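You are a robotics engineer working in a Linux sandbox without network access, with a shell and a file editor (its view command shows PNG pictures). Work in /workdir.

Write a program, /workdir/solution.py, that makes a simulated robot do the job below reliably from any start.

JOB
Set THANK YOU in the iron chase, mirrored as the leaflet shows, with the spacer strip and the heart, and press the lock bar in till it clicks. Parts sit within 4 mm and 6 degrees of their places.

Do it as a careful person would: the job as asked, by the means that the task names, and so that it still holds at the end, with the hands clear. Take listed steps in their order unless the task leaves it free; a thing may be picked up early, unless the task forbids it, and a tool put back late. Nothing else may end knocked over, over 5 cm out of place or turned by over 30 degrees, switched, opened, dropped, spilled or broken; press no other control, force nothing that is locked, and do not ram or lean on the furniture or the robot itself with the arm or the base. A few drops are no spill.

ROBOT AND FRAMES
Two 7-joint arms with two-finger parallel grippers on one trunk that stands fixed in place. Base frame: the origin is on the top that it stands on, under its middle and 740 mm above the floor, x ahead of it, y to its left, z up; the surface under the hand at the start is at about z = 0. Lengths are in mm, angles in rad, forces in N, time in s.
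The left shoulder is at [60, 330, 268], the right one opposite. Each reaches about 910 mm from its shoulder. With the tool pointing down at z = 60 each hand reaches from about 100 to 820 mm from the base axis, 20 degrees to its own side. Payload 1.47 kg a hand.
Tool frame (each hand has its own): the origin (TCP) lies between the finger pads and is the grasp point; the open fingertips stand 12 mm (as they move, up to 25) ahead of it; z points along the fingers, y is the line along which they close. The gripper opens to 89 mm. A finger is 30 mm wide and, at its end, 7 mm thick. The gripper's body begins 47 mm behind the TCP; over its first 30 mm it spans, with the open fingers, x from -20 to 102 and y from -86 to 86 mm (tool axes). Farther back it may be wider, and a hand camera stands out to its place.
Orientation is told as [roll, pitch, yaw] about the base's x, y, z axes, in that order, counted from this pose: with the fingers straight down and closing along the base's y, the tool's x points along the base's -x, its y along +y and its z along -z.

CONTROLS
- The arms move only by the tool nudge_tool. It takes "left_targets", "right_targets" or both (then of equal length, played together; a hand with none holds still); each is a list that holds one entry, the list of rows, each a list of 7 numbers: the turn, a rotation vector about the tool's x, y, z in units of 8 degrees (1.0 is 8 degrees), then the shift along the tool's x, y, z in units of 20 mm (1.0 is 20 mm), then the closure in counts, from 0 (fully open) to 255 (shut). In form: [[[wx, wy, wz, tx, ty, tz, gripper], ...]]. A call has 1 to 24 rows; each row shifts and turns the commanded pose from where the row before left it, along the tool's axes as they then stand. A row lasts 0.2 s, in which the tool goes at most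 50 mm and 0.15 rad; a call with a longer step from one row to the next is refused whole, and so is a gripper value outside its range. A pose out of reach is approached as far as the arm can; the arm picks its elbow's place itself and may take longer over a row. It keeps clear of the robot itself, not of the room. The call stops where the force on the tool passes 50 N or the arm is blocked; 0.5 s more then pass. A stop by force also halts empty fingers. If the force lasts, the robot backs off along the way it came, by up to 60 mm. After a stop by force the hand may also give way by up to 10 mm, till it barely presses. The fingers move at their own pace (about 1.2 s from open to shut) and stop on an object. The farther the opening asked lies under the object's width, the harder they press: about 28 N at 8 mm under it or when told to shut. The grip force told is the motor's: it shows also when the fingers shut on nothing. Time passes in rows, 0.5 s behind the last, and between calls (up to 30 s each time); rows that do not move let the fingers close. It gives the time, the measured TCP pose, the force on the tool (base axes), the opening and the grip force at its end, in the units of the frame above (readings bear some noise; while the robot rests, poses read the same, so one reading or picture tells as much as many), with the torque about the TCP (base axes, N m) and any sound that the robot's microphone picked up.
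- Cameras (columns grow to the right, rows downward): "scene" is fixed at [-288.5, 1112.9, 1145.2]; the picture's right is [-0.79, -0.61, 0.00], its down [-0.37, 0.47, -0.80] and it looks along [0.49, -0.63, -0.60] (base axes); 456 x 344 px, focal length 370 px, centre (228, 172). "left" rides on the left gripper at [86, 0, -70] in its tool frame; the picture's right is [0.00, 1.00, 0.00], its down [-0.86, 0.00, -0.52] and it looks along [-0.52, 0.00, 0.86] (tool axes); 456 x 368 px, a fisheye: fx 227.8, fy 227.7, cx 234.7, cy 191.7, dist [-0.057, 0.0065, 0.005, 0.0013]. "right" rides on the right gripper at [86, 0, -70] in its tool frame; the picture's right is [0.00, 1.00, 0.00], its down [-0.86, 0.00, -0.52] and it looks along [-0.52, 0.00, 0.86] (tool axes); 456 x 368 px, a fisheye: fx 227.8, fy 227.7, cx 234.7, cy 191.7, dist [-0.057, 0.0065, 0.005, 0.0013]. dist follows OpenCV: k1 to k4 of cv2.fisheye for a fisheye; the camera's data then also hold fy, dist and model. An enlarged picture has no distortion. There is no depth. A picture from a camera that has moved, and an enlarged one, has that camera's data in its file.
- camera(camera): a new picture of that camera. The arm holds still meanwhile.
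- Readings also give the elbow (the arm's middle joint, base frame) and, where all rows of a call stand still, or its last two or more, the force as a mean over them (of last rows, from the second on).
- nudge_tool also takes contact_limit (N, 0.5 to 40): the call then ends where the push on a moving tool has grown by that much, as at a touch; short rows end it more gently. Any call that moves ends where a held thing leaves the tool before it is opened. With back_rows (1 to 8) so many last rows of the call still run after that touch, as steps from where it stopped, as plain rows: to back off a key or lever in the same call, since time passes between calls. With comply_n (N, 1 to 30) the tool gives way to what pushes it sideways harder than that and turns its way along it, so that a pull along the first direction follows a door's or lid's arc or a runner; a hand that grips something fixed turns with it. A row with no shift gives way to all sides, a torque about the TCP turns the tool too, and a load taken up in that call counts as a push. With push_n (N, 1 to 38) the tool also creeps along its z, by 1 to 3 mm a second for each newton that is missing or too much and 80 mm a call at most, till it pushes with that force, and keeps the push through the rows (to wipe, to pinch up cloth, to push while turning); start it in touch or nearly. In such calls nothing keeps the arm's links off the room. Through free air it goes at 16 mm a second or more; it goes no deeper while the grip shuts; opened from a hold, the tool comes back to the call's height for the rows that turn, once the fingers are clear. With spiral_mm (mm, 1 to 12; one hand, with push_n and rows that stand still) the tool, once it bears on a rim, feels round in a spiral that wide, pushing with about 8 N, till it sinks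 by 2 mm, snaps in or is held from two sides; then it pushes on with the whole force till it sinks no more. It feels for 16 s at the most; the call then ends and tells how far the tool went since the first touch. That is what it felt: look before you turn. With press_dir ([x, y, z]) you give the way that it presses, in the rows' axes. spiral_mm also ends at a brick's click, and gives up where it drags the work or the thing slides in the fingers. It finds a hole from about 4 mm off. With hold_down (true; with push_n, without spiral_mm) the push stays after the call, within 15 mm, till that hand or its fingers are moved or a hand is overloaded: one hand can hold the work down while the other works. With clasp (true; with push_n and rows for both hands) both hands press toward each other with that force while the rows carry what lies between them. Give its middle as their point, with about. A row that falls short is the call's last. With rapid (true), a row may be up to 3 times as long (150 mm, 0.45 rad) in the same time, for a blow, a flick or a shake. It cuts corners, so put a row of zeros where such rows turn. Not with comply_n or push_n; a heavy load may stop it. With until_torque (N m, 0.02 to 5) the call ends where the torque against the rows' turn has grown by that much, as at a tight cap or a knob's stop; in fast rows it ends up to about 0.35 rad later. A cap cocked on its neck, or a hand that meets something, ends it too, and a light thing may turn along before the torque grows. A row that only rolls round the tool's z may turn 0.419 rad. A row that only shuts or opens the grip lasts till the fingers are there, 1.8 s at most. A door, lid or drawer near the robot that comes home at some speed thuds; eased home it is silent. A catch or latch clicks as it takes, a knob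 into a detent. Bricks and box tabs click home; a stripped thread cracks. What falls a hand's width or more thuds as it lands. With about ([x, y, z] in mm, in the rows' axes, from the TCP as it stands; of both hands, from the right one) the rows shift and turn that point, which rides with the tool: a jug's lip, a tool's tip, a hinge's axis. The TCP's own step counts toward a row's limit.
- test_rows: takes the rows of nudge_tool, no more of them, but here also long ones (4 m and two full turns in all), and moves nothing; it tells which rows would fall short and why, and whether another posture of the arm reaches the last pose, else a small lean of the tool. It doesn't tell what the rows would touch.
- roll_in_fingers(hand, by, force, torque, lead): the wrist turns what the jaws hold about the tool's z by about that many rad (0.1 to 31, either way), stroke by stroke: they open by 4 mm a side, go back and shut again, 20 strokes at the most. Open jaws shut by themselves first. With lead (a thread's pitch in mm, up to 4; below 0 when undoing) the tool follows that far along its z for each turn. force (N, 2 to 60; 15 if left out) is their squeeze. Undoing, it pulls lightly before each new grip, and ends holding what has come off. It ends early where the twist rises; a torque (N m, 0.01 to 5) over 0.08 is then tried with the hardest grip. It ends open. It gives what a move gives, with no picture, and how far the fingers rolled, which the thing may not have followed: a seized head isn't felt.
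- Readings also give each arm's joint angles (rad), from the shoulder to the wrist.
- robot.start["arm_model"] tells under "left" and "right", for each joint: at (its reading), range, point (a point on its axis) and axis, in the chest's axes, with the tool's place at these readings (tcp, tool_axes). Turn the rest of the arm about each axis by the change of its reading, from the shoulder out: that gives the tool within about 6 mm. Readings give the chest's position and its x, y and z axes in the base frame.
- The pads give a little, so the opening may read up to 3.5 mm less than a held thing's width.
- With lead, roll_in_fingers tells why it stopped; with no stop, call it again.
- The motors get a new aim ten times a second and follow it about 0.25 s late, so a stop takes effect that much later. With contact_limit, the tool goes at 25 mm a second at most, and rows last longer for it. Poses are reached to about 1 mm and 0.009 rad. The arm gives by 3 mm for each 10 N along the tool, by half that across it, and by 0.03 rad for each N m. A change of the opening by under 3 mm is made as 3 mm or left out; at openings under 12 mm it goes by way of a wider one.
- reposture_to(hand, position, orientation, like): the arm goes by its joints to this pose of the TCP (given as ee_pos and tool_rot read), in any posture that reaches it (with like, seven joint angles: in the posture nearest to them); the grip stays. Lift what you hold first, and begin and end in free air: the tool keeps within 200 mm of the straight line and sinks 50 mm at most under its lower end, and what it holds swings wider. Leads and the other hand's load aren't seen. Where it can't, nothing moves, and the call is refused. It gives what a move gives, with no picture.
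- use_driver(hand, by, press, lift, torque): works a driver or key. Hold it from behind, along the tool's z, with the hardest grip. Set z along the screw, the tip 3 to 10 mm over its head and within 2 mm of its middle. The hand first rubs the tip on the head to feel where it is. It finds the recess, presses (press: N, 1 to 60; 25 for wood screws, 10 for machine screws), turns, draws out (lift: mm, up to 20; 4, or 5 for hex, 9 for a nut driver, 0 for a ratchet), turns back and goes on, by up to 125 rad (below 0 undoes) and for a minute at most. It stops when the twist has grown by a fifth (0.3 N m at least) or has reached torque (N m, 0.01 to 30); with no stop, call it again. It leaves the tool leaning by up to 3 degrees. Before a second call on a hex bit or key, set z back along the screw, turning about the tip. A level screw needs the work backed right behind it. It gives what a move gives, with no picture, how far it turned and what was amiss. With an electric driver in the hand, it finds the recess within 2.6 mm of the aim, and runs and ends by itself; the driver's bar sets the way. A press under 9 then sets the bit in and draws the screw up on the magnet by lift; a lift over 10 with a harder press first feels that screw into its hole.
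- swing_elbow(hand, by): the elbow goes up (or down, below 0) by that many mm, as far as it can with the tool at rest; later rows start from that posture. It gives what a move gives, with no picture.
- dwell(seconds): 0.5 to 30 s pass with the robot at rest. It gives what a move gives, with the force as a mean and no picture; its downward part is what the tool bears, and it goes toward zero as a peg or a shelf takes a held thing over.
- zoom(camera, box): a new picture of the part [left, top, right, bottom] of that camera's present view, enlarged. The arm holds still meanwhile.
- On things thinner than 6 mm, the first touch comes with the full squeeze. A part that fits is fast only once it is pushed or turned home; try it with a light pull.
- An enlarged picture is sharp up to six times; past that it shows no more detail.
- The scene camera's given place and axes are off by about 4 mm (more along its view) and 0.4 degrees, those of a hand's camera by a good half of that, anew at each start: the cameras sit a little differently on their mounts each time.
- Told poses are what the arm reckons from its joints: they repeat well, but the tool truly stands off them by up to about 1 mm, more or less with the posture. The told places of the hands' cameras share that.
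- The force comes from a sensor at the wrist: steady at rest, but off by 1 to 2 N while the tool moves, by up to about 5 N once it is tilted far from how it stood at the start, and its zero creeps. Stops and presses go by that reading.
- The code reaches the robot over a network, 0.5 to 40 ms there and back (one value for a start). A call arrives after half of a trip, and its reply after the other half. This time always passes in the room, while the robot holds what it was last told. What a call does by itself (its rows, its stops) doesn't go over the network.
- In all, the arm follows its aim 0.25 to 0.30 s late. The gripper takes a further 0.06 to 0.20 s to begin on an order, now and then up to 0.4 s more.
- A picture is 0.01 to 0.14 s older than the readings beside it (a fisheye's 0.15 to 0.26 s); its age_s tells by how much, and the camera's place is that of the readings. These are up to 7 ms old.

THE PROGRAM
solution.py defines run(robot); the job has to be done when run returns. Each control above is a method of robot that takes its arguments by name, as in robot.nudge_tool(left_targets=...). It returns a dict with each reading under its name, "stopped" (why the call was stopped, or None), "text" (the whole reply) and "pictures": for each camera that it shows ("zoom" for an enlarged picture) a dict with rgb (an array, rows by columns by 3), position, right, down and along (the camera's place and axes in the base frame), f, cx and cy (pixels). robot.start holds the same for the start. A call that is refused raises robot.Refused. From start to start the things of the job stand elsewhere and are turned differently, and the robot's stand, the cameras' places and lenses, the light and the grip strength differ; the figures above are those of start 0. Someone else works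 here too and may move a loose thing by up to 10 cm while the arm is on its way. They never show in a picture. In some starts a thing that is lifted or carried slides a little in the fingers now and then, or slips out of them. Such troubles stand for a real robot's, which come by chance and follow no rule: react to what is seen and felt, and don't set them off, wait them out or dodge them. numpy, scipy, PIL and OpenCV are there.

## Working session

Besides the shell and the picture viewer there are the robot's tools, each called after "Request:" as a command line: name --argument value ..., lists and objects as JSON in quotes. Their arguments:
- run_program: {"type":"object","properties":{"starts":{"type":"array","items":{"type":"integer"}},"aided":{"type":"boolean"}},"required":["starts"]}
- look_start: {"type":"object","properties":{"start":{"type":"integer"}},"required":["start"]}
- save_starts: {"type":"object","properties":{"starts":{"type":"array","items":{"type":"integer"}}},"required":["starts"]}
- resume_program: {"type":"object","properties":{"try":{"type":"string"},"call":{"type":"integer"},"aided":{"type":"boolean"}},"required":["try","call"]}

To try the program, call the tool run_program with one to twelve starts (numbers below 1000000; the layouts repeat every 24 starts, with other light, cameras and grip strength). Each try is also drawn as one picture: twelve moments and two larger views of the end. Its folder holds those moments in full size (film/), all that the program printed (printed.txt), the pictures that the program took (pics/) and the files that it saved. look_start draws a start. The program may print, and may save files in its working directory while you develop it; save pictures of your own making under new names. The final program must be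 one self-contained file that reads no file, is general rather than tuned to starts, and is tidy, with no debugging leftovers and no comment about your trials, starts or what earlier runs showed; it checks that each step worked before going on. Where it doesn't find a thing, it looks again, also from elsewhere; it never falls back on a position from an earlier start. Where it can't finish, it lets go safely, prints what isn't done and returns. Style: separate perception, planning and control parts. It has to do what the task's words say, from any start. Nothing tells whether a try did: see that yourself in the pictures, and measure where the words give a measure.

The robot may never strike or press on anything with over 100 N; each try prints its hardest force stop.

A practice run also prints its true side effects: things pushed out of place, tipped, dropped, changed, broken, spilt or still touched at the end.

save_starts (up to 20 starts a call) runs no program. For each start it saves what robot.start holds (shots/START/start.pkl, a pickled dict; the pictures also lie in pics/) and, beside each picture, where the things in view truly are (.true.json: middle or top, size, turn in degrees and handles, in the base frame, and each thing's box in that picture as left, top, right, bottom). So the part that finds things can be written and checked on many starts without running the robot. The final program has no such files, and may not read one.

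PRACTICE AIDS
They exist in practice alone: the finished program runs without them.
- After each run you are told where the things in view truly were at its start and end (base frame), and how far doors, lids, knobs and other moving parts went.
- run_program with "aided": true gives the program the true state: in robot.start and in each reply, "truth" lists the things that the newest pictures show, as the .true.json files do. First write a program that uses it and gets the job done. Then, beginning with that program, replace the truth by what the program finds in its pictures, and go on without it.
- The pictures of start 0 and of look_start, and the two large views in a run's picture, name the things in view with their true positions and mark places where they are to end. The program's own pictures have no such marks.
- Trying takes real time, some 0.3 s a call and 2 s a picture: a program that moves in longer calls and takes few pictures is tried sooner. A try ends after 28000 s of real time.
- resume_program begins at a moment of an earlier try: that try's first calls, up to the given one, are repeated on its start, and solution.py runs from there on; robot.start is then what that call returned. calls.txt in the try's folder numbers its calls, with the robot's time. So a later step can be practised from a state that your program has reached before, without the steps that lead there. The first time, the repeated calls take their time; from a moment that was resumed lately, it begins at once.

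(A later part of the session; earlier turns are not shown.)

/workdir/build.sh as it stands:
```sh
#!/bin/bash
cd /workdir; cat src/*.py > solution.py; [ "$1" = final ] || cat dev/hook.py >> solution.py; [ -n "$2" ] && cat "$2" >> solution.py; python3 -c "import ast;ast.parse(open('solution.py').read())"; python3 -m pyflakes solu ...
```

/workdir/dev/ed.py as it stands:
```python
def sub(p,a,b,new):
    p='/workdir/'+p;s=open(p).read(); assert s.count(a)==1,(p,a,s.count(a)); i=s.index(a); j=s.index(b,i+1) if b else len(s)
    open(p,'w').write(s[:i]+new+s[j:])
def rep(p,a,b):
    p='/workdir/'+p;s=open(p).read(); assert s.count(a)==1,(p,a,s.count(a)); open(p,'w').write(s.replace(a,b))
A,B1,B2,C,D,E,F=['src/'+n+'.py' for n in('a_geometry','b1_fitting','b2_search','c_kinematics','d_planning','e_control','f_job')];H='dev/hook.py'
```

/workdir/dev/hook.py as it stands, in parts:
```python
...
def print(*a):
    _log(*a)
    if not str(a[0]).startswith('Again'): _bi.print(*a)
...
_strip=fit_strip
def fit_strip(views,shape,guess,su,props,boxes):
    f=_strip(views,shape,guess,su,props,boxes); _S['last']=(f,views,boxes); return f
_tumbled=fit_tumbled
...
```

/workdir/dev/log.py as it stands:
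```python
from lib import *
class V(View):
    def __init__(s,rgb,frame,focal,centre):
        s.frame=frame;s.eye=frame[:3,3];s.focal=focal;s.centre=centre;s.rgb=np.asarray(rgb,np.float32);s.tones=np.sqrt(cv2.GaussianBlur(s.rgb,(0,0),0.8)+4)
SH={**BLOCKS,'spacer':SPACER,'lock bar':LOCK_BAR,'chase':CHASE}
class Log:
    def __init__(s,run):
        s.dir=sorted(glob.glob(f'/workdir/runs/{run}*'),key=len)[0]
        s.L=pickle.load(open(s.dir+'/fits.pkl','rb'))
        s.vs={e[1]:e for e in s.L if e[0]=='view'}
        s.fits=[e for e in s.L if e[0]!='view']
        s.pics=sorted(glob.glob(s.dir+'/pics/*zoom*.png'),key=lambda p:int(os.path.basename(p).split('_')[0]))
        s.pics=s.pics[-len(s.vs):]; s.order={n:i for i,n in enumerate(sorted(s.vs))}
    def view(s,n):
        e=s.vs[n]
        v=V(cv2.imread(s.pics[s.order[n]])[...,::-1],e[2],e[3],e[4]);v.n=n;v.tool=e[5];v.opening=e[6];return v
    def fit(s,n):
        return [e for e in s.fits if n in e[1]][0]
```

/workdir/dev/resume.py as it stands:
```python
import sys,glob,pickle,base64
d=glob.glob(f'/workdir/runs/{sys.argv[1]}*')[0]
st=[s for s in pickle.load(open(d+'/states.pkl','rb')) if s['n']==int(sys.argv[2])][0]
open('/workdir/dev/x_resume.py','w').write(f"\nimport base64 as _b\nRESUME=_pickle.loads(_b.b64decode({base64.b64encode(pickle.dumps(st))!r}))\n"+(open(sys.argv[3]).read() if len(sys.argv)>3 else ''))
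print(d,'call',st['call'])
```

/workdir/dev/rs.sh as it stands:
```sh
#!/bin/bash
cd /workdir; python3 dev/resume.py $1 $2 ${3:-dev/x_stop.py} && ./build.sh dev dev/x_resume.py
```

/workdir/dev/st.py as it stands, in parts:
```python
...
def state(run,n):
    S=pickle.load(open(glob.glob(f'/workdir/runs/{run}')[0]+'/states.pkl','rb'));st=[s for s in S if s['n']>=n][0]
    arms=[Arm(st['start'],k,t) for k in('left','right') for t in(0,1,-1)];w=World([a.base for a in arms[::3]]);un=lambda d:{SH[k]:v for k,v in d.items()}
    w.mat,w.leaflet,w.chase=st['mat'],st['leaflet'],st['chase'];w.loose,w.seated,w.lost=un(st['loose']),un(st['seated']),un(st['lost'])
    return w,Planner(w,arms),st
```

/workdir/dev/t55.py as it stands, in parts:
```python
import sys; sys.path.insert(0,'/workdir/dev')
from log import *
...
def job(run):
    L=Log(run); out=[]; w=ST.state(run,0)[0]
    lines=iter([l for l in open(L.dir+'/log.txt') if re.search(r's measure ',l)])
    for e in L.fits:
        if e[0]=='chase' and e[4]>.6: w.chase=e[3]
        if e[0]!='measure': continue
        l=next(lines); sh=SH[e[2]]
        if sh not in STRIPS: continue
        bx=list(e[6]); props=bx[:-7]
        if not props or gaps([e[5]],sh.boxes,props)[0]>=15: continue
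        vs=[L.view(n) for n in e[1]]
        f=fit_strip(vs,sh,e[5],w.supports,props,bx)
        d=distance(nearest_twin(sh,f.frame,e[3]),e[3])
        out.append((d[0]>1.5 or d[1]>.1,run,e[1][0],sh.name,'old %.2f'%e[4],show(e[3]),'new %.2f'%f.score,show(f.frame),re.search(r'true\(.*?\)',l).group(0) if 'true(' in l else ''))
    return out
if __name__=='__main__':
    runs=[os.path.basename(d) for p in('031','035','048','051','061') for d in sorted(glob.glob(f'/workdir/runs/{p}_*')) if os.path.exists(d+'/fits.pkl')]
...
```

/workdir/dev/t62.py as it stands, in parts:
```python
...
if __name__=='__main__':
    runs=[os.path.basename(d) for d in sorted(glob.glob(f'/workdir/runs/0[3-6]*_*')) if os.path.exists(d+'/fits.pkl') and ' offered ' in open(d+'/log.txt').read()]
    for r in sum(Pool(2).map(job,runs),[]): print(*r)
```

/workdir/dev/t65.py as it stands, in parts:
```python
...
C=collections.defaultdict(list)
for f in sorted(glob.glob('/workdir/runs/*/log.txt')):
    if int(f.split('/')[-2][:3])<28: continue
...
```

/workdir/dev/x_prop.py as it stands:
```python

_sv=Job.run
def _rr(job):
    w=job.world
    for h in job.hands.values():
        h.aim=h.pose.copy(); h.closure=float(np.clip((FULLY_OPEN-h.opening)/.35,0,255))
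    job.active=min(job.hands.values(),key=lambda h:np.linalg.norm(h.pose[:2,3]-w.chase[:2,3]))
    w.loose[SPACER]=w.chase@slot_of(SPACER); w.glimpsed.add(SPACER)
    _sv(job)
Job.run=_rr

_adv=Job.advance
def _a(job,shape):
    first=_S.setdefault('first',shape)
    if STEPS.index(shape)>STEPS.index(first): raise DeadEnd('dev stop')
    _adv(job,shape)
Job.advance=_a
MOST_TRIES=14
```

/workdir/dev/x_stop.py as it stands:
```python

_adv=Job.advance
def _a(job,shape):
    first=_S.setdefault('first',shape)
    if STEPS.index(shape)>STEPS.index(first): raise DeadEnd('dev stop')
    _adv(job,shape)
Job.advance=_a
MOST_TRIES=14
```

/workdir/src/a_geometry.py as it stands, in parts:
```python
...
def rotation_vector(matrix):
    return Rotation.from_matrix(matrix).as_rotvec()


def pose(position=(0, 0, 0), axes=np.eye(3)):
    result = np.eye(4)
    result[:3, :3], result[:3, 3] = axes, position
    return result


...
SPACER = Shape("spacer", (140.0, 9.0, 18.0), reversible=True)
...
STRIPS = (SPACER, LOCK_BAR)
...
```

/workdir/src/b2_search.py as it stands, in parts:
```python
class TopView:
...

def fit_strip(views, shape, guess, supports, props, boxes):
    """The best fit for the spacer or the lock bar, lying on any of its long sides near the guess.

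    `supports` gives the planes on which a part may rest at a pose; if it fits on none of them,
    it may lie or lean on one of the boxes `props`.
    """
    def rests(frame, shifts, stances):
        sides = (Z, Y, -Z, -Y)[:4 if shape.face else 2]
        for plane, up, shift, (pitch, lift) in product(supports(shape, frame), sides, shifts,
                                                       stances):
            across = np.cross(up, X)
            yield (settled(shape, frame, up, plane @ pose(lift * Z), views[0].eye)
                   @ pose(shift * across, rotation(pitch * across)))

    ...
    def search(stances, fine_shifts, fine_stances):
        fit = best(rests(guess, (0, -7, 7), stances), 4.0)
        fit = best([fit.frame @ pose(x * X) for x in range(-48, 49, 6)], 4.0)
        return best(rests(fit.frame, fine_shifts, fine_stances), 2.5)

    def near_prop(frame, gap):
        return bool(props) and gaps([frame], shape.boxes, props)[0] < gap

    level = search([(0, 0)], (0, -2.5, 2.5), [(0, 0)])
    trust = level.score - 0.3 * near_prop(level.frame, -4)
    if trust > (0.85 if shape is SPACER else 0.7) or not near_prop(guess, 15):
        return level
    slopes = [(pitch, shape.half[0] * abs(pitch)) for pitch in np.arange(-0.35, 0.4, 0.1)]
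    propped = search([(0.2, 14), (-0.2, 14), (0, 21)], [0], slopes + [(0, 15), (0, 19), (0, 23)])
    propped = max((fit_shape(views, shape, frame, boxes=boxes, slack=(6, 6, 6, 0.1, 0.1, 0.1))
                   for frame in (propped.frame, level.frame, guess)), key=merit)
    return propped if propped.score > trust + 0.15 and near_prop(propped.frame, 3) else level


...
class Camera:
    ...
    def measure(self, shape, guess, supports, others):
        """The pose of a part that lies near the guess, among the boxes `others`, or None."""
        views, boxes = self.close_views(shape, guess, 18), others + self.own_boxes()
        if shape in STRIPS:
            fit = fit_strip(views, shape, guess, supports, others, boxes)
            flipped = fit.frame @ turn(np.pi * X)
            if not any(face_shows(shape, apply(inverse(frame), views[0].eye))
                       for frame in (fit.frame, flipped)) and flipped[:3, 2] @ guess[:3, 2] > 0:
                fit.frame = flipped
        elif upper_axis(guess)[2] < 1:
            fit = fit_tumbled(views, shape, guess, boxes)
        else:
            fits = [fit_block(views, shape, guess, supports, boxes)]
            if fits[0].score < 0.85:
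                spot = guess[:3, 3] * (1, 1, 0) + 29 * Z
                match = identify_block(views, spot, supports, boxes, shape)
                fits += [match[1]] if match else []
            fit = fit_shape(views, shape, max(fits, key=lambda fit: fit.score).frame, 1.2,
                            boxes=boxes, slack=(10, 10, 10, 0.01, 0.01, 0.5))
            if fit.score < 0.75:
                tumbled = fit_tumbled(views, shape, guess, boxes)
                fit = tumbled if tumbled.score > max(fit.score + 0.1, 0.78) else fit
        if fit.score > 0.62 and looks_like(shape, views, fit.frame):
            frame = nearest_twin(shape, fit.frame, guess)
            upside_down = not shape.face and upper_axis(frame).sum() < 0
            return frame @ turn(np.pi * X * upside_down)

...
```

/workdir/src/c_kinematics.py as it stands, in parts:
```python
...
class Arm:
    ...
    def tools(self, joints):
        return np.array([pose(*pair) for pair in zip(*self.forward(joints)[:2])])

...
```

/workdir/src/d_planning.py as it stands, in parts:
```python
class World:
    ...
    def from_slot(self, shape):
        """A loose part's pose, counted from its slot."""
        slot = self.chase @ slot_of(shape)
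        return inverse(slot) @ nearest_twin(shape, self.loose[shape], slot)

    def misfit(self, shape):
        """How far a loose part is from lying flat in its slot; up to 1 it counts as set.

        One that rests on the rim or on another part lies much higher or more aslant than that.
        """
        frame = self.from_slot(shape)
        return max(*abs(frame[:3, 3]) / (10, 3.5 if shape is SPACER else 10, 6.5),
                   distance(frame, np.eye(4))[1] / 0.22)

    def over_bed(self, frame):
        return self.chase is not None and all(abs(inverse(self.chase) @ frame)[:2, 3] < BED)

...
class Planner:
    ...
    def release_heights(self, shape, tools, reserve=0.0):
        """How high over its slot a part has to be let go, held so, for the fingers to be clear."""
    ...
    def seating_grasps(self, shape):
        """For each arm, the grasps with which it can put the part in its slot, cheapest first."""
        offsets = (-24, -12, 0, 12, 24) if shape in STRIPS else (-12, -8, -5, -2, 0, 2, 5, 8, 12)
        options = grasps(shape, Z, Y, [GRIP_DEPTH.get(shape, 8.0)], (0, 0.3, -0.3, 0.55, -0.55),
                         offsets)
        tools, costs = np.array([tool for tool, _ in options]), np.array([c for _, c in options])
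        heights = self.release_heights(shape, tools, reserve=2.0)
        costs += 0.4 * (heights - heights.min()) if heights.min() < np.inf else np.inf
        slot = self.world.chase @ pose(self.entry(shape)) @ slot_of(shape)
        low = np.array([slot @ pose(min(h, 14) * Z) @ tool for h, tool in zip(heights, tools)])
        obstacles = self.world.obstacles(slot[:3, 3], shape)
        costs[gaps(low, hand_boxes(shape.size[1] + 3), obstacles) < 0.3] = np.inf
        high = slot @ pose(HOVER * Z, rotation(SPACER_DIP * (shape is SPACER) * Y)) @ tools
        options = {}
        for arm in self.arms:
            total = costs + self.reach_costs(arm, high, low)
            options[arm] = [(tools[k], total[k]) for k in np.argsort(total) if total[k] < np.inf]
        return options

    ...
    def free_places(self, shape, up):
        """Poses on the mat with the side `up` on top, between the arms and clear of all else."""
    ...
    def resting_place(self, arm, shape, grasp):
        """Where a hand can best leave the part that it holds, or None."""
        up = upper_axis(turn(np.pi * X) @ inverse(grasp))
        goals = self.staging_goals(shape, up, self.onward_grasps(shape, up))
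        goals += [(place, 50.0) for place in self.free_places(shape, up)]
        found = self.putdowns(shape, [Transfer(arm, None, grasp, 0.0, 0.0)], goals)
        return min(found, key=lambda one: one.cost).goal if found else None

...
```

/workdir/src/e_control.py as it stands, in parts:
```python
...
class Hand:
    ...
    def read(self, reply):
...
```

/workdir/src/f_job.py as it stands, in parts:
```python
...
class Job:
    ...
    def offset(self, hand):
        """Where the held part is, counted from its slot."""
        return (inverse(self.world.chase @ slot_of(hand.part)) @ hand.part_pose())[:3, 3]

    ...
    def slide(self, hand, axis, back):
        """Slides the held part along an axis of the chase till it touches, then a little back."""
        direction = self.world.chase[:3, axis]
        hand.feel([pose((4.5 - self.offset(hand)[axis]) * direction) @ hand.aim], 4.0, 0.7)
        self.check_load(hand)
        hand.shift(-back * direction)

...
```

```bash
cd /workdir && grep -c "spacer does not go in" runs/0[2-6]*/log.txt | grep -v ":0"; cat > dev/t66.py <<'E'
import sys; sys.path.insert(0,'/workdir/dev')
from log import *
import re, st as ST, inspect
from multiprocessing import Pool
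cv2.setNumThreads(1)
src=open('/workdir/src/b2_search.py').read(); i=src.index('def fit_strip('); src=src[i:src.index('\n\n\ndef ',i)]
src=re.sub(r'    if trust >.*\n        return level\n','',src); src=src[:src.rindex('    return propped')]+'    return level,trust,propped,near_prop(propped.frame,3)'
exec(src.replace('def fit_strip','def both'))
def job(run):
    L=Log(run); out=[]
    try: w=ST.state(run,0)[0]
    except Exception: return []
    lines=iter([l for l in open(L.dir+'/log.txt') if re.search(r's measure ',l)])
    for e in L.fits:
        if e[0]=='chase' and e[4]>.6: w.chase=e[3]
        if e[0]!='measure': continue
        l=next(lines); sh=SH[e[2]]
        if sh is not SPACER or w.chase is None or not w.over_bed(e[5]) or e[4]<.62: continue
        bx=list(e[6]); props=bx[:-7]
        lv,tr,pr,near=both([L.view(n) for n in e[1]],sh,e[5],w.supports,props,bx)
        w.loose={SPACER:pr.frame}; m=w.misfit(SPACER); r=w.from_slot(SPACER); w.loose={SPACER:lv.frame}; m0=w.misfit(SPACER)
        out.append((round(pr.score-tr,2),run,e[1][0],'%.2f %.2f'%(lv.score,pr.score),round(m0,1),round(m,1),r[:3,3].round(1),np.degrees(rotation_vector(r[:3,:3])).round(),re.search(r'true\(.*?\)',l).group(0) if 'true(' in l else ''))
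    return out
if __name__=='__main__':
    runs=[os.path.basename(d) for d in sorted(glob.glob('/workdir/runs/0[3-6]*_*')) if os.path.exists(d+'/fits.pkl')]
    R=sum(Pool(2).map(job,runs),[]); S=[r for r in R if r[4]<=1]; print(len(R),'level seated',len(S),'of these propped says not',sum(r[5]>1 for r in S))
    print('level scores',np.percentile([float(r[3].split()[0]) for r in S],[0,10,50,90]))
    for r in sorted(S,key=lambda r:-r[0]-(r[5]>1))[:20]: print(*r)
E
time python3 dev/t66.py 2>&1 | tail -24
```

```text
runs/020_start13/log.txt:2
runs/031_start165/log.txt:20
runs/033_start165/log.txt:2
runs/064_start240/log.txt:1
75 level seated 68 of these propped says not 1
level scores [0.8  0.84 0.89 0.96]
0.13 063_start240 198 0.86 0.99 0.1 1.4 [-1.4  0.2  8.9] [-0.  8.  0.] true(304,152,29.0 y-90 T6)
0.15 031_start149 445 0.80 0.95 0.1 0.2 [ 1.  -0.5  1.1] [0. 1. 0.] true(230,-8,21.0 y75 T0)
0.15 033_start165 548 0.81 0.96 0.0 0.2 [ 1.3 -0.2  1.2] [-1.  1.  0.] true(163,199,21.0 y-91 T0)
0.15 033_start165 719 0.84 0.99 0.2 0.2 [0.8 0.6 1.3] [ 0. -0.  0.] true(163,199,21.0 y-91 T0)
0.15 048_start146 591 0.85 1.00 0.1 0.2 [ 0.8 -0.4  1.2] [-0. -0. -0.] true(214,138,22.0 y-95 T174)
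0.15 048_start170 506 0.84 0.99 0.0 0.2 [ 0.3 -0.   1.5] [ 0. -1.  0.] true(214,138,22.0 y-95 T174)
0.15 048_start170 618 0.84 0.99 0.1 0.2 [ 0.8 -0.4  1.4] [-0. -0. -0.] true(214,138,22.0 y-95 T174)
0.14 031_start146 590 0.85 0.99 0.1 0.2 [ 0.7 -0.4  1. ] [-0.  0.  0.] true(214,138,22.0 y-95 T174)
0.14 031_start147 512 0.85 0.99 0.2 0.3 [ 0.4 -0.8  1.9] [-0.  0. -0.] true(266,-10,21.0 y158 T0)
0.14 048_start176 583 0.86 1.00 0.1 0.2 [-0.5  0.3  1. ] [-0. -0.  0.] true(247,30,21.0 y-82 T0)
0.13 031_start149 384 0.86 1.00 0.3 0.3 [ 0.6 -1.2  1. ] [ 0. -0.  0.] true(231,-8,21.0 y75 T0)
0.13 031_start165 1578 0.86 0.99 0.1 0.1 [ 0.5 -0.4  1. ] [-0. -0.  0.] true(163,199,21.0 y-91 T0)
0.13 048_start173 392 0.83 0.96 0.0 0.2 [0.3 0.1 1. ] [-1.  1.  0.] true(230,-8,21.0 y75 T0)
0.13 048_start173 456 0.86 0.99 0.1 0.2 [-0.2 -0.3  1.1] [ 0. -0.  0.] true(230,-9,21.0 y75 T0)
0.13 051_start205 551 0.85 0.99 0.1 0.2 [ 1.1 -0.4  1. ] [-0.  0. -0.] true(171,-501,21.0 y179 T0)
0.13 055_start217 615 0.85 0.98 0.1 0.2 [0.8 0.4 1.1] [-0. -0.  0.] true(192,109,21.0 y-7 T0)
0.12 048_start175 296 0.85 0.97 0.1 0.2 [-0.4  0.2  1. ] [-0. -3. -0.] true(217,-4,21.0 y3 T0)
0.12 048_start175 577 0.87 0.99 0.1 0.2 [1.  0.3 1. ] [0. 0. 0.] true(217,-4,21.0 y3 T0)
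0.12 048_start176 293 0.85 0.97 0.0 0.2 [-0.9 -0.3  0.9] [-2. -1.  0.] true(247,31,21.0 y-82 T0)
0.11 031_start146 478 0.88 0.99 0.1 0.2 [ 1.6 -0.2  1.4] [ 0.  3. -0.] true(214,138,22.0 y-95 T174)
real	1m3.452s
user	1m56.822s
sys	0m0.372s
```

```bash
cd /workdir && python3 - <<'E'
import sys; sys.path.insert(0,'dev')
from ed import *
rep(B2,"def fit_strip(views, shape, guess, supports, props, boxes):","def fit_strip(views, shape, guess, supports, props, boxes, margin=0.15):")
rep(B2,'''    `supports` gives the planes on which a part may rest at a pose; if it fits on none of them,
    it may lie or lean on one of the boxes `props`.
''','''    `supports` gives the planes on which a part may rest at a pose.  It may also lie or lean on
    one of the boxes `props`, if that fits better by the margin.
''')
rep(B2,"if trust > (0.85 if shape is SPACER else 0.7) or not near_prop(guess, 15):","if trust > 1 - 2 * margin or not near_prop(guess, 15):")
rep(B2,"propped.score > trust + 0.15 and","propped.score > trust + margin and")
rep(B2,'''        """The pose of a part that lies near the guess, among the boxes `others`, or None."""
''','''        """The pose of a part that lies near the guess, among the boxes `others`, or None.

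        From above, a spacer with one end on the rim looks only a little unlike one that lies flat.
        """
''')
rep(B2,'''            fit = fit_strip(views, shape, guess, supports, others, boxes)
''','''            fit = fit_strip(views, shape, guess, supports, others, boxes,
                            0.04 if shape is SPACER else 0.15)
''')
rep(F,"pose((4.5 - self.offset(hand)[axis]) * direction)","pose((7.0 - self.offset(hand)[axis]) * direction)")
rep(D,'''        """For each arm, the grasps with which it can put the part in its slot, cheapest first."""
''','''        """For each arm, the grasps with which it can put the part in its slot, cheapest first.

        A hand that leans its camera low sees a strip end on, and cannot tell well how it holds it.
        """
''')
rep(D,'''        heights = self.release_heights(shape, tools, reserve=2.0)
''','''        costs += 5 * (shape in STRIPS) * (tools[:, 2, 0] < -0.4)
        heights = self.release_heights(shape, tools, reserve=2.0)
''')
rep(D,'''        """Where a hand can best leave the part that it holds, or None."""
''','''        """Where a hand can best leave the part that it holds, or None.

        A part that has slid up in the fingers has to be let go a little over the mat.
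        """
''')
rep(D,'''        goals += [(place, 50.0) for place in self.free_places(shape, up)]
''','''        goals += [(pose(lift * Z) @ place, 50 + 10 * lift)
                  for place in self.free_places(shape, up) for lift in (0, 3, 6)]
''')
rep(H,"def fit_strip(views,shape,guess,su,props,boxes):\n    f=_strip(views,shape,guess,su,props,boxes);","def fit_strip(views,shape,guess,su,props,boxes,*a):\n    f=_strip(views,shape,guess,su,props,boxes,*a);")
E
diff -r dev/src_bak_059 src | grep -c '^[<>]'; awk 'length>100{print FILENAME": "FNR}' src/*.py; dev/rs.sh 061_start240 192 dev/x_prop.py
```

```text
55
/workdir/runs/061_start240 call 192
2847 solution.py
```

Request:
resume_program --try "060_start240" --call 283 --aided true

```text
start 240: the program ran to its end; ended at 640 s after 112 calls; force stops 0; side effects: none; picture: runs/065_start240/film.png
truly, at the start (base frame, mm): iron chase middle [295.0, 150.0, 18.0], turned -90.0 degrees; letter t block middle [494.0, 337.0, 20.0], turned -112.0 degrees; letter h block middle [349.0, -5.0, 20.0], turned -102.0 degrees; letter a block middle [195.0, 473.0, 16.0], turned -158.0 degrees; letter n block middle [137.0, 35.0, 12.0], turned -172.0 degrees; letter k block middle [221.0, 561.0, 20.0], turned 134.0 degrees; letter y block middle [339.0, 359.0, 20.0], turned -84.0 degrees; letter o block middle [416.0, 303.0, 20.0], turned -75.0 degrees; letter u block middle [238.0, -94.0, 20.0], turned -6.0 degrees; heart block middle [357.0, -91.0, 20.0], turned -75.0 degrees; spacer strip middle [207.0, 305.0, 17.0], turned 158.0 degrees; lock bar middle [399.0, 413.0, 16.0], turned 90.0 degrees; letter e block middle [275.0, 370.0, 20.0], turned -86.0 degrees; letter l block middle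 [360.0, 510.0, 20.0], turned -100.0 degrees; green work mat middle [360.0, 150.0, 4.0], turned -90.0 degrees; receipt printer plug middle [820.0, -20.0, 186.0], turned 90.0 degrees
truly, at the end (base frame, mm): iron chase middle [295.0, 150.0, 18.0], turned -90.0 degrees; letter t block middle [329.0, 93.0, 24.0], turned -90.0 degrees; letter h block middle [329.0, 120.0, 24.0], turned 90.0 degrees; letter a block middle [329.0, 149.0, 24.0], turned -90.0 degrees; letter n block middle [329.0, 179.0, 24.0], turned 90.0 degrees; letter k block middle [329.0, 207.0, 24.0], turned -90.0 degrees; letter y block middle [339.0, 359.0, 20.0], turned -84.0 degrees; letter o block middle [416.0, 303.0, 20.0], turned -75.0 degrees; letter u block middle [238.0, -94.0, 20.0], turned -6.0 degrees; spacer strip middle [304.0, 151.0, 21.0], turned -90.0 degrees; lock bar middle [399.0, 413.0, 16.0], turned 90.0 degrees
Not done: Y, O, U, heart, lock bar, the click; dev stop.
```

```bash
cd /workdir; grep -v TEST runs/065_start240/log.txt | cut -c1-180 | head -70
```

```text
#192 0s STATE spacer right [ 1.3  0.2  0.1  2.1 -0.4  0.8  1.6]
#197 450s chase above 0.91 (295.1,149.9,16.8 y-90.1 T0.8) true(295,150,18.0 y-90 T0) [0.08 0.26 0.30 r[ 0.3  0.2 -0. ]]
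#199 450s measure spacer True 0.98 (303.8,150.5,30.4 y-89.9 T10.7) true(304,152,29.0 y-90 T6) vs guess [0.83 7.88 9.96 r[ 0.7 10.6  0.1]]
#199 450s Again: the spacer does not lie right in its slot.
#199 450s STATE spacer right [ 0.7  0.3  0.3  2.   0.3  0.8 -1.6]
#199 450s  plan spacer left 0 7.0 (375.0,0.0,17.0 y0.0 T0.0)
#208 470s measure spacer True 0.86 (304.1,148.2,27.6 y-90.0 T8.7) true(304,152,29.0 y-90 T6) vs guess [2.73 0.29 -2.32 r[-1.2 -1.9 -0.1]]
#208 470s  plan spacer left 0 8.0 (375.0,0.0,17.0 y0.0 T0.0)
#212 476s measure spacer True 0.96 (304.0,151.8,26.7 y-90.0 T5.4) true(304,152,29.0 y-90 T6) vs guess [-3.38 -0.17 -1.46 r[-0.2 -3.4 -0.1]]
#218 489s measure spacer True 0.97 (303.4,153.2,28.8 y-90.1 T8.0) true(304,152,29.0 y-90 T6) vs guess [-1.66 -0.54 1.99 r[-0.1  2.6 -0. ]]
#218 489s  plan spacer left 0 7.2 (375.0,0.0,17.0 y0.0 T0.0)
#224 502s measure spacer True 0.98 (303.9,152.6,28.3 y-90.0 T6.1) true(304,152,29.0 y-90 T6) vs guess [0.72 0.46 -0.47 r[ 0.2 -1.9  0. ]]
#224 502s  plan spacer left 0 8.0 (375.0,0.0,17.0 y0.0 T0.0)
#228 508s measure spacer True 0.97 (304.0,151.8,27.4 y-90.1 T5.9) true(304,152,29.0 y-90 T6) vs guess [0.83 0.12 -0.74 r[ 0.1 -0.2 -0.1]]
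#228 508s  plan spacer right 0 10.2 (375.0,0.0,17.0 y0.0 T0.0)
#237 530s measure spacer True 0.97 (303.5,151.5,28.4 y-90.1 T6.0) true(304,152,29.0 y-90 T6) vs guess [0.26 -0.56 0.98 r[0.  0.1 0. ]]
#238 530s PICK spacer right open 23.0 tuck 0 grasp [-63.4   0.   29.5] [-0.94  0.   -0.34] goal (375.0,0.0,17.0 y0.0 T0.0)
#247 543s held spacer 0.99 [-1.22 0.17 -0.14 r[ 0.   1.1 -0.1]] w8.7
#249 547s release spacer [149.03 70.16 -3.92 r[-1.   0.6 90.3]] F [-1.1 -0.1  1.3]
#251 550s STATE spacer right [ 0.5 -0.1  0.6  2.6 -0.6  0.5 -1.6]
#251 550s  plan spacer left 0 0.4 False
#259 566s measure spacer True 0.93 (374.4,1.0,17.1 y0.3 T0.0) true(375,1,17.0 y0 T0) vs guess [0.74 0.29 -0.27 r[ 0.2 -0.2  0.1]]
#260 566s PICK spacer left open 23.0 tuck 0 grasp [ 0.   0.  22.5] [1. 0. 0.] goal False
#269 578s held spacer 0.97 [-0.31 -0.70 -0.69 r[ 0.  -0.1 -0. ]] w8.7
#271 578s chase hover 0.87 (293.9,151.3,16.7 y-90.1 T0.8) true(295,150,18.0 y-90 T0) [-1.41 -1.29 -0.06 r[-0.  0.  0.]]
#273 582s  sink True to 15.0 False (array([ -3.4, -19.4,  15.1]), array([-0., -0., -0.]))
#274 585s  slide touch True (array([  1.9, -19.4,  15.8]), array([-0.,  0., -1.]))
#276 588s  sink True to 0.3 False (array([ -0.1, -19.2,   1.1]), array([-0., -0., -0.]))
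#276 588s release spacer [-0.12 -19.19 1.15 r[-0.1 -0.1 -0. ]] F [-0.1 -0.5 -0.1]
#278 591s PUSH 19.2
#287 609s chase hover 0.49 (294.5,150.6,17.0 y-89.6 T0.8) true(295,150,18.0 y-90 T0) [0.74 0.68 0.21 r[-0.  -0.   0.5]]
#299 630s chase above 0.91 (295.2,150.1,16.8 y-90.1 T0.8) true(295,150,18.0 y-90 T0) [0.52 0.62 -0.20 r[ 0.   0.  -0.5]]
#301 630s measure spacer True 0.95 (303.7,150.9,20.5 y-90.0 T0.8) true(304,151,21.0 y-90 T0) vs guess [0.55 7.69 0.10 r[-0.  -0.   0.1]]
#301 630s SEATED spacer misfit 0.08 [-0.85 -0.02 0.10 r[-0.  -0.   0.1]]
#301 630s STATE Y right [ 0.5  0.3  0.4  2.1  0.2  0.8 -1.6]
#301 630s Not done: Y, O, U, heart, lock bar, the click; dev stop.
#304 640s real 174 cpu 29
```

```bash
cd /workdir && cat >> dev/t66.py <<'E'
    print('z',np.sort([r[6][2] for r in S]).round(1)[[0,1,2,-6,-5,-4,-3,-2,-1]],'misfit',np.sort([r[5] for r in S])[-6:])
E
sed -i 's/\[:20\]: print/[:0]: print/; s/both(\[L.view(n) for n in e\[1\]\],sh,e\[5\],w.supports,props,bx)/both([L.view(n) for n in e[1]],sh,e[5],w.supports,props,bx,0.04)/' dev/t66.py; python3 dev/t66.py | tail; python3 - <<'E'
import sys; sys.path.insert(0,'dev')
from ed import *
rep(D,'''        return max(*abs(frame[:3, 3]) / (10, 3.5 if shape is SPACER else 10, 6.5),
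''','''        return max(*abs(frame[:3, 3]) / ((10, 3.5, 4.5) if shape is SPACER else (10, 10, 6.5)),
''')
E
dev/rs.sh 061_start240 252
```

```text
83 level seated 75 of these propped says not 6
level scores [0.54 0.83 0.89 0.96]
z [ 0.2  0.2  0.3  7.   7.8  8.   8.4  8.9 10. ] misfit [1.1 1.2 1.2 1.3 1.4 1.5]
/workdir/runs/061_start240 call 252
2837 solution.py
```

Request:
resume_program --try "061_start240" --call 252 --aided true

```text
start 240: the program ran to its end; ended at 498 s after 54 calls; force stops 0; side effects: none; picture: runs/066_start240/film.png
truly, at the start (base frame, mm): iron chase middle [295.0, 150.0, 18.0], turned -90.0 degrees; letter t block middle [494.0, 337.0, 20.0], turned -112.0 degrees; letter h block middle [349.0, -5.0, 20.0], turned -102.0 degrees; letter a block middle [195.0, 473.0, 16.0], turned -158.0 degrees; letter n block middle [137.0, 35.0, 12.0], turned -172.0 degrees; letter k block middle [221.0, 561.0, 20.0], turned 134.0 degrees; letter y block middle [339.0, 359.0, 20.0], turned -84.0 degrees; letter o block middle [416.0, 303.0, 20.0], turned -75.0 degrees; letter u block middle [238.0, -94.0, 20.0], turned -6.0 degrees; heart block middle [357.0, -91.0, 20.0], turned -75.0 degrees; spacer strip middle [207.0, 305.0, 17.0], turned 158.0 degrees; lock bar middle [399.0, 413.0, 16.0], turned 90.0 degrees; letter e block middle [275.0, 370.0, 20.0], turned -86.0 degrees; letter l block middle [360.0, 510.0, 20.0], turned -100.0 degrees; green work mat middle [360.0, 150.0, 4.0], turned -90.0 degrees; receipt printer plug middle [820.0, -20.0, 186.0], turned 90.0 degrees
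truly, at the end (base frame, mm): iron chase middle [306.0, 143.0, 18.0], turned -83.0 degrees; letter t block middle [346.0, 90.0, 24.0], turned -83.0 degrees; letter h block middle [343.0, 117.0, 24.0], turned 97.0 degrees; letter a block middle [340.0, 146.0, 24.0], turned -83.0 degrees; letter n block middle [336.0, 175.0, 24.0], turned 97.0 degrees; letter k block middle [333.0, 202.0, 24.0], turned -83.0 degrees; letter y block middle [339.0, 359.0, 20.0], turned -84.0 degrees; letter o block middle [416.0, 303.0, 20.0], turned -75.0 degrees; letter u block middle [238.0, -94.0, 20.0], turned -6.0 degrees; heart block middle [357.0, -91.0, 20.0], turned -75.0 degrees; spacer strip middle [314.0, 143.0, 21.0], turned -83.0 degrees; lock bar middle [399.0, 413.0, 16.0], turned 90.0 degrees
Not done: Y, O, U, heart, lock bar, the click; dev stop.
```

```bash
cd /workdir; grep -v TEST runs/066_start240/log.txt | cut -c1-180 | head -40
```

```text
#252 0s STATE spacer left [ 2.6 -1.2 -1.5  2.2 -1.2  1.4 -1.5]
#257 420s chase above 0.89 (305.2,144.3,16.4 y-83.4 T0.9) true(306,143,18.0 y-83 T0) [5.69 10.30 -0.18 r[0.4 0.3 6.7]]
#257 420s  plan spacer left 0 0.4 False
#262 427s measure spacer True 0.92 (375.4,-0.0,17.1 y-0.0 T0.2) true(375,-1,17.0 y0 T0) vs guess [-0.05 0.17 -1.49 r[-0.1  0.2  0. ]]
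#263 427s PICK spacer left open 23.0 tuck 0 grasp [ 0.   0.  22.5] [-1.  0.  0.] goal False
#272 440s held spacer 0.98 [-0.04 0.35 -0.13 r[-0.   0.4 -0.1]] w8.7
#274 440s chase hover 0.80 (306.0,142.5,16.4 y-83.2 T0.9) true(306,143,18.0 y-83 T0) [1.84 0.59 -0.04 r[ 0.  -0.   0.2]]
#276 443s  sink True to 15.0 False (array([ -4. , -18.9,  15.8]), array([ 0., -0., -1.]))
#277 446s  slide touch True (array([  1.1, -19.2,  15.3]), array([ 0.,  0., -0.]))
#280 451s  sink True to 0.3 False (array([ -0.3, -19.3,   2.4]), array([ 0., -0., -1.]))
#280 451s release spacer [-0.34 -19.29 2.38 r[-0.1  0.2  0.1]] F [ 0.1 -0.2 -0.7]
#282 454s PUSH 19.3
#288 465s chase hover 0.79 (305.0,142.5,16.7 y-83.3 T0.9) true(306,143,18.0 y-83 T0) [-0.13 -0.93 0.33 r[-0.  -0.  -0.1]]
#301 488s chase above 0.92 (305.1,144.4,16.5 y-83.3 T0.7) true(306,143,18.0 y-83 T0) [-1.80 0.25 -0.22 r[-0.2  0.1 -0.1]]
#303 488s measure spacer True 0.97 (313.4,144.5,20.9 y-83.1 T1.8) true(314,143,21.0 y-83 T0) vs guess [2.22 7.41 0.83 r[-2.   1.1  0.3]]
#303 488s SEATED spacer misfit 0.18 [0.82 -0.29 0.83 r[-2.   1.1  0.3]]
#303 488s STATE Y left [ 1.8 -1.3 -1.3  2.5 -1.   1.4 -1.2]
#303 488s Not done: Y, O, U, heart, lock bar, the click; dev stop.
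#306 498s real 392 cpu 8
```

```bash
cd /workdir; cat >> dev/t66.py <<'E'
    for r in sorted(S,key=lambda r:-r[6][2])[:11]: print(*r[1:])
E
python3 dev/t66.py | tail -11; ./build.sh final; awk 'length>100{print FILENAME": "FNR}' solution.py; grep -n "truth\|open(\|pickle" solution.py; diff dev/final_059.py solution.py; cp solution.py dev/final_067.py
```

```text
065_start240 198 0.86 0.98 0.1 2.2 [-0.6  0.2 10. ] [ 1. 11.  0.] true(304,152,29.0 y-90 T6)
063_start240 198 0.86 0.99 0.1 2.0 [-1.4  0.2  8.9] [-0.  8.  0.] true(304,152,29.0 y-90 T6)
065_start240 217 0.73 0.97 0.3 1.9 [-3.3 -0.2  8.4] [-1.  8. -0.] true(304,152,29.0 y-90 T6)
065_start240 236 0.54 0.97 0.0 1.8 [-1.6 -0.2  8. ] [-1.  6.  0.] true(304,152,29.0 y-90 T6)
065_start240 223 0.79 0.98 0.2 1.7 [-2.7  0.3  7.8] [-1.  6.  0.] true(304,152,29.0 y-90 T6)
065_start240 227 0.79 0.97 0.5 1.6 [-2.   0.4  7. ] [-1.  6. -0.] true(304,152,29.0 y-90 T6)
065_start240 211 0.75 0.96 0.3 1.4 [-1.9  0.3  6.3] [-1.  5.  0.] true(304,152,29.0 y-90 T6)
031_start147 512 0.85 0.99 0.2 0.4 [ 0.4 -0.8  1.9] [-0.  0. -0.] true(266,-10,21.0 y158 T0)
031_start151 486 0.86 0.98 0.1 0.3 [-0.9  0.2  1.5] [-0. -3. -0.] true(217,-4,21.0 y3 T0)
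031_start165 1805 0.84 0.77 0.0 0.3 [-0.5 -0.5  1.5] [-3. -3. -0.] true(163,199,21.0 y-91 T0)
048_start170 506 0.84 0.99 0.0 0.3 [ 0.3 -0.   1.5] [ 0. -1.  0.] true(214,138,22.0 y-95 T174)
2692 solution.py
761c761,764
<     """The best fit for the chase near the guess, at any height and tilt."""
---
>     """The best fit for the chase near the guess, at any height and tilt.
> 
>     Two of its walls still match when it has been shifted along them, so such shifts are tried.
>     """
767a771,773
>     for axis in (Y, X):
>         fit = max([fit] + [fit_shape(views, CHASE, fit.frame @ pose(shift * axis), 3.5, **options)
>                            for shift in range(-48, 49, 6) if shift], key=lambda one: one.evidence)
856c862
< def fit_strip(views, shape, guess, supports, props, boxes):
---
> def fit_strip(views, shape, guess, supports, props, boxes, margin=0.15):
859,860c865,866
<     `supports` gives the planes on which a part may rest at a pose; if it fits on none of them,
<     it may lie or lean on one of the boxes `props`.
---
>     `supports` gives the planes on which a part may rest at a pose.  It may also lie or lean on
>     one of the boxes `props`, if that fits better by the margin.
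891c897
<     if trust > 0.7 or not near_prop(guess, 15):
---
>     if trust > 1 - 2 * margin or not near_prop(guess, 15):
897c903,911
<     return propped if propped.score > trust + 0.15 and near_prop(propped.frame, 3) else level
---
>     return propped if propped.score > trust + margin and near_prop(propped.frame, 3) else level
> 
> 
> def fit_offered(views, shape, guess, across, boxes):
>     """The best fit for a strip in the air, seen square to its axis `across`."""
>     toward = 1 - X - across
>     starts = [guess @ pose(x * X + y * across) for x in (0, -4, 4) for y in range(-12, 13, 4)]
>     return best_fit(views, shape, starts, 3.5, boxes=boxes,
>                     slack=np.r_[4 - 2 * toward, 0.02 + 0.01 * across + 0.03 * toward])
1135c1149,1152
<         """The pose of a part that lies near the guess, among the boxes `others`, or None."""
---
>         """The pose of a part that lies near the guess, among the boxes `others`, or None.
> 
>         From above, a spacer with one end on the rim looks only a little unlike one that lies flat.
>         """
1138c1155,1156
<             fit = fit_strip(views, shape, guess, supports, others, boxes)
---
>             fit = fit_strip(views, shape, guess, supports, others, boxes,
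>                             0.04 if shape is SPACER else 0.15)
1178,1179c1196,1198
<         fit = best_fit(self.close_views(shape, guess, 12), shape, spread(guess, 4.0), 3.5,
<                        boxes=boxes + self.own_boxes(), slack=(4, 4, 2, 0.02, 0.03, 0.05))
---
>         across = (inverse(guess) @ self.hand.pose)[:3, 1].round()
>         fit = fit_offered(self.close_views(shape, guess, 16), shape, guess, abs(across),
>                           boxes + self.own_boxes())
1383c1402
<         return max(*abs(frame[:3, 3]) / (10, 3.5 if shape is SPACER else 10, 6.5),
---
>         return max(*abs(frame[:3, 3]) / ((10, 3.5, 4.5) if shape is SPACER else (10, 10, 6.5)),
1610c1629,1632
<         """For each arm, the grasps with which it can put the part in its slot, cheapest first."""
---
>         """For each arm, the grasps with which it can put the part in its slot, cheapest first.
> 
>         A hand that leans its camera low sees a strip end on, and cannot tell well how it holds it.
>         """
1614a1637
>         costs += 5 * (shape in STRIPS) * (tools[:, 2, 0] < -0.4)
1684c1707,1710
<         """Where a hand can best leave the part that it holds, or None."""
---
>         """Where a hand can best leave the part that it holds, or None.
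> 
>         A part that has slid up in the fingers has to be let go a little over the mat.
>         """
1687c1713,1714
<         goals += [(place, 50.0) for place in self.free_places(shape, up)]
---
>         goals += [(pose(lift * Z) @ place, 50 + 10 * lift)
>                   for place in self.free_places(shape, up) for lift in (0, 3, 6)]
2441c2468
<         hand.feel([pose((4.5 - self.offset(hand)[axis]) * direction) @ hand.aim], 4.0, 0.7)
---
>         hand.feel([pose((7.0 - self.offset(hand)[axis]) * direction) @ hand.aim], 4.0, 0.7)
```

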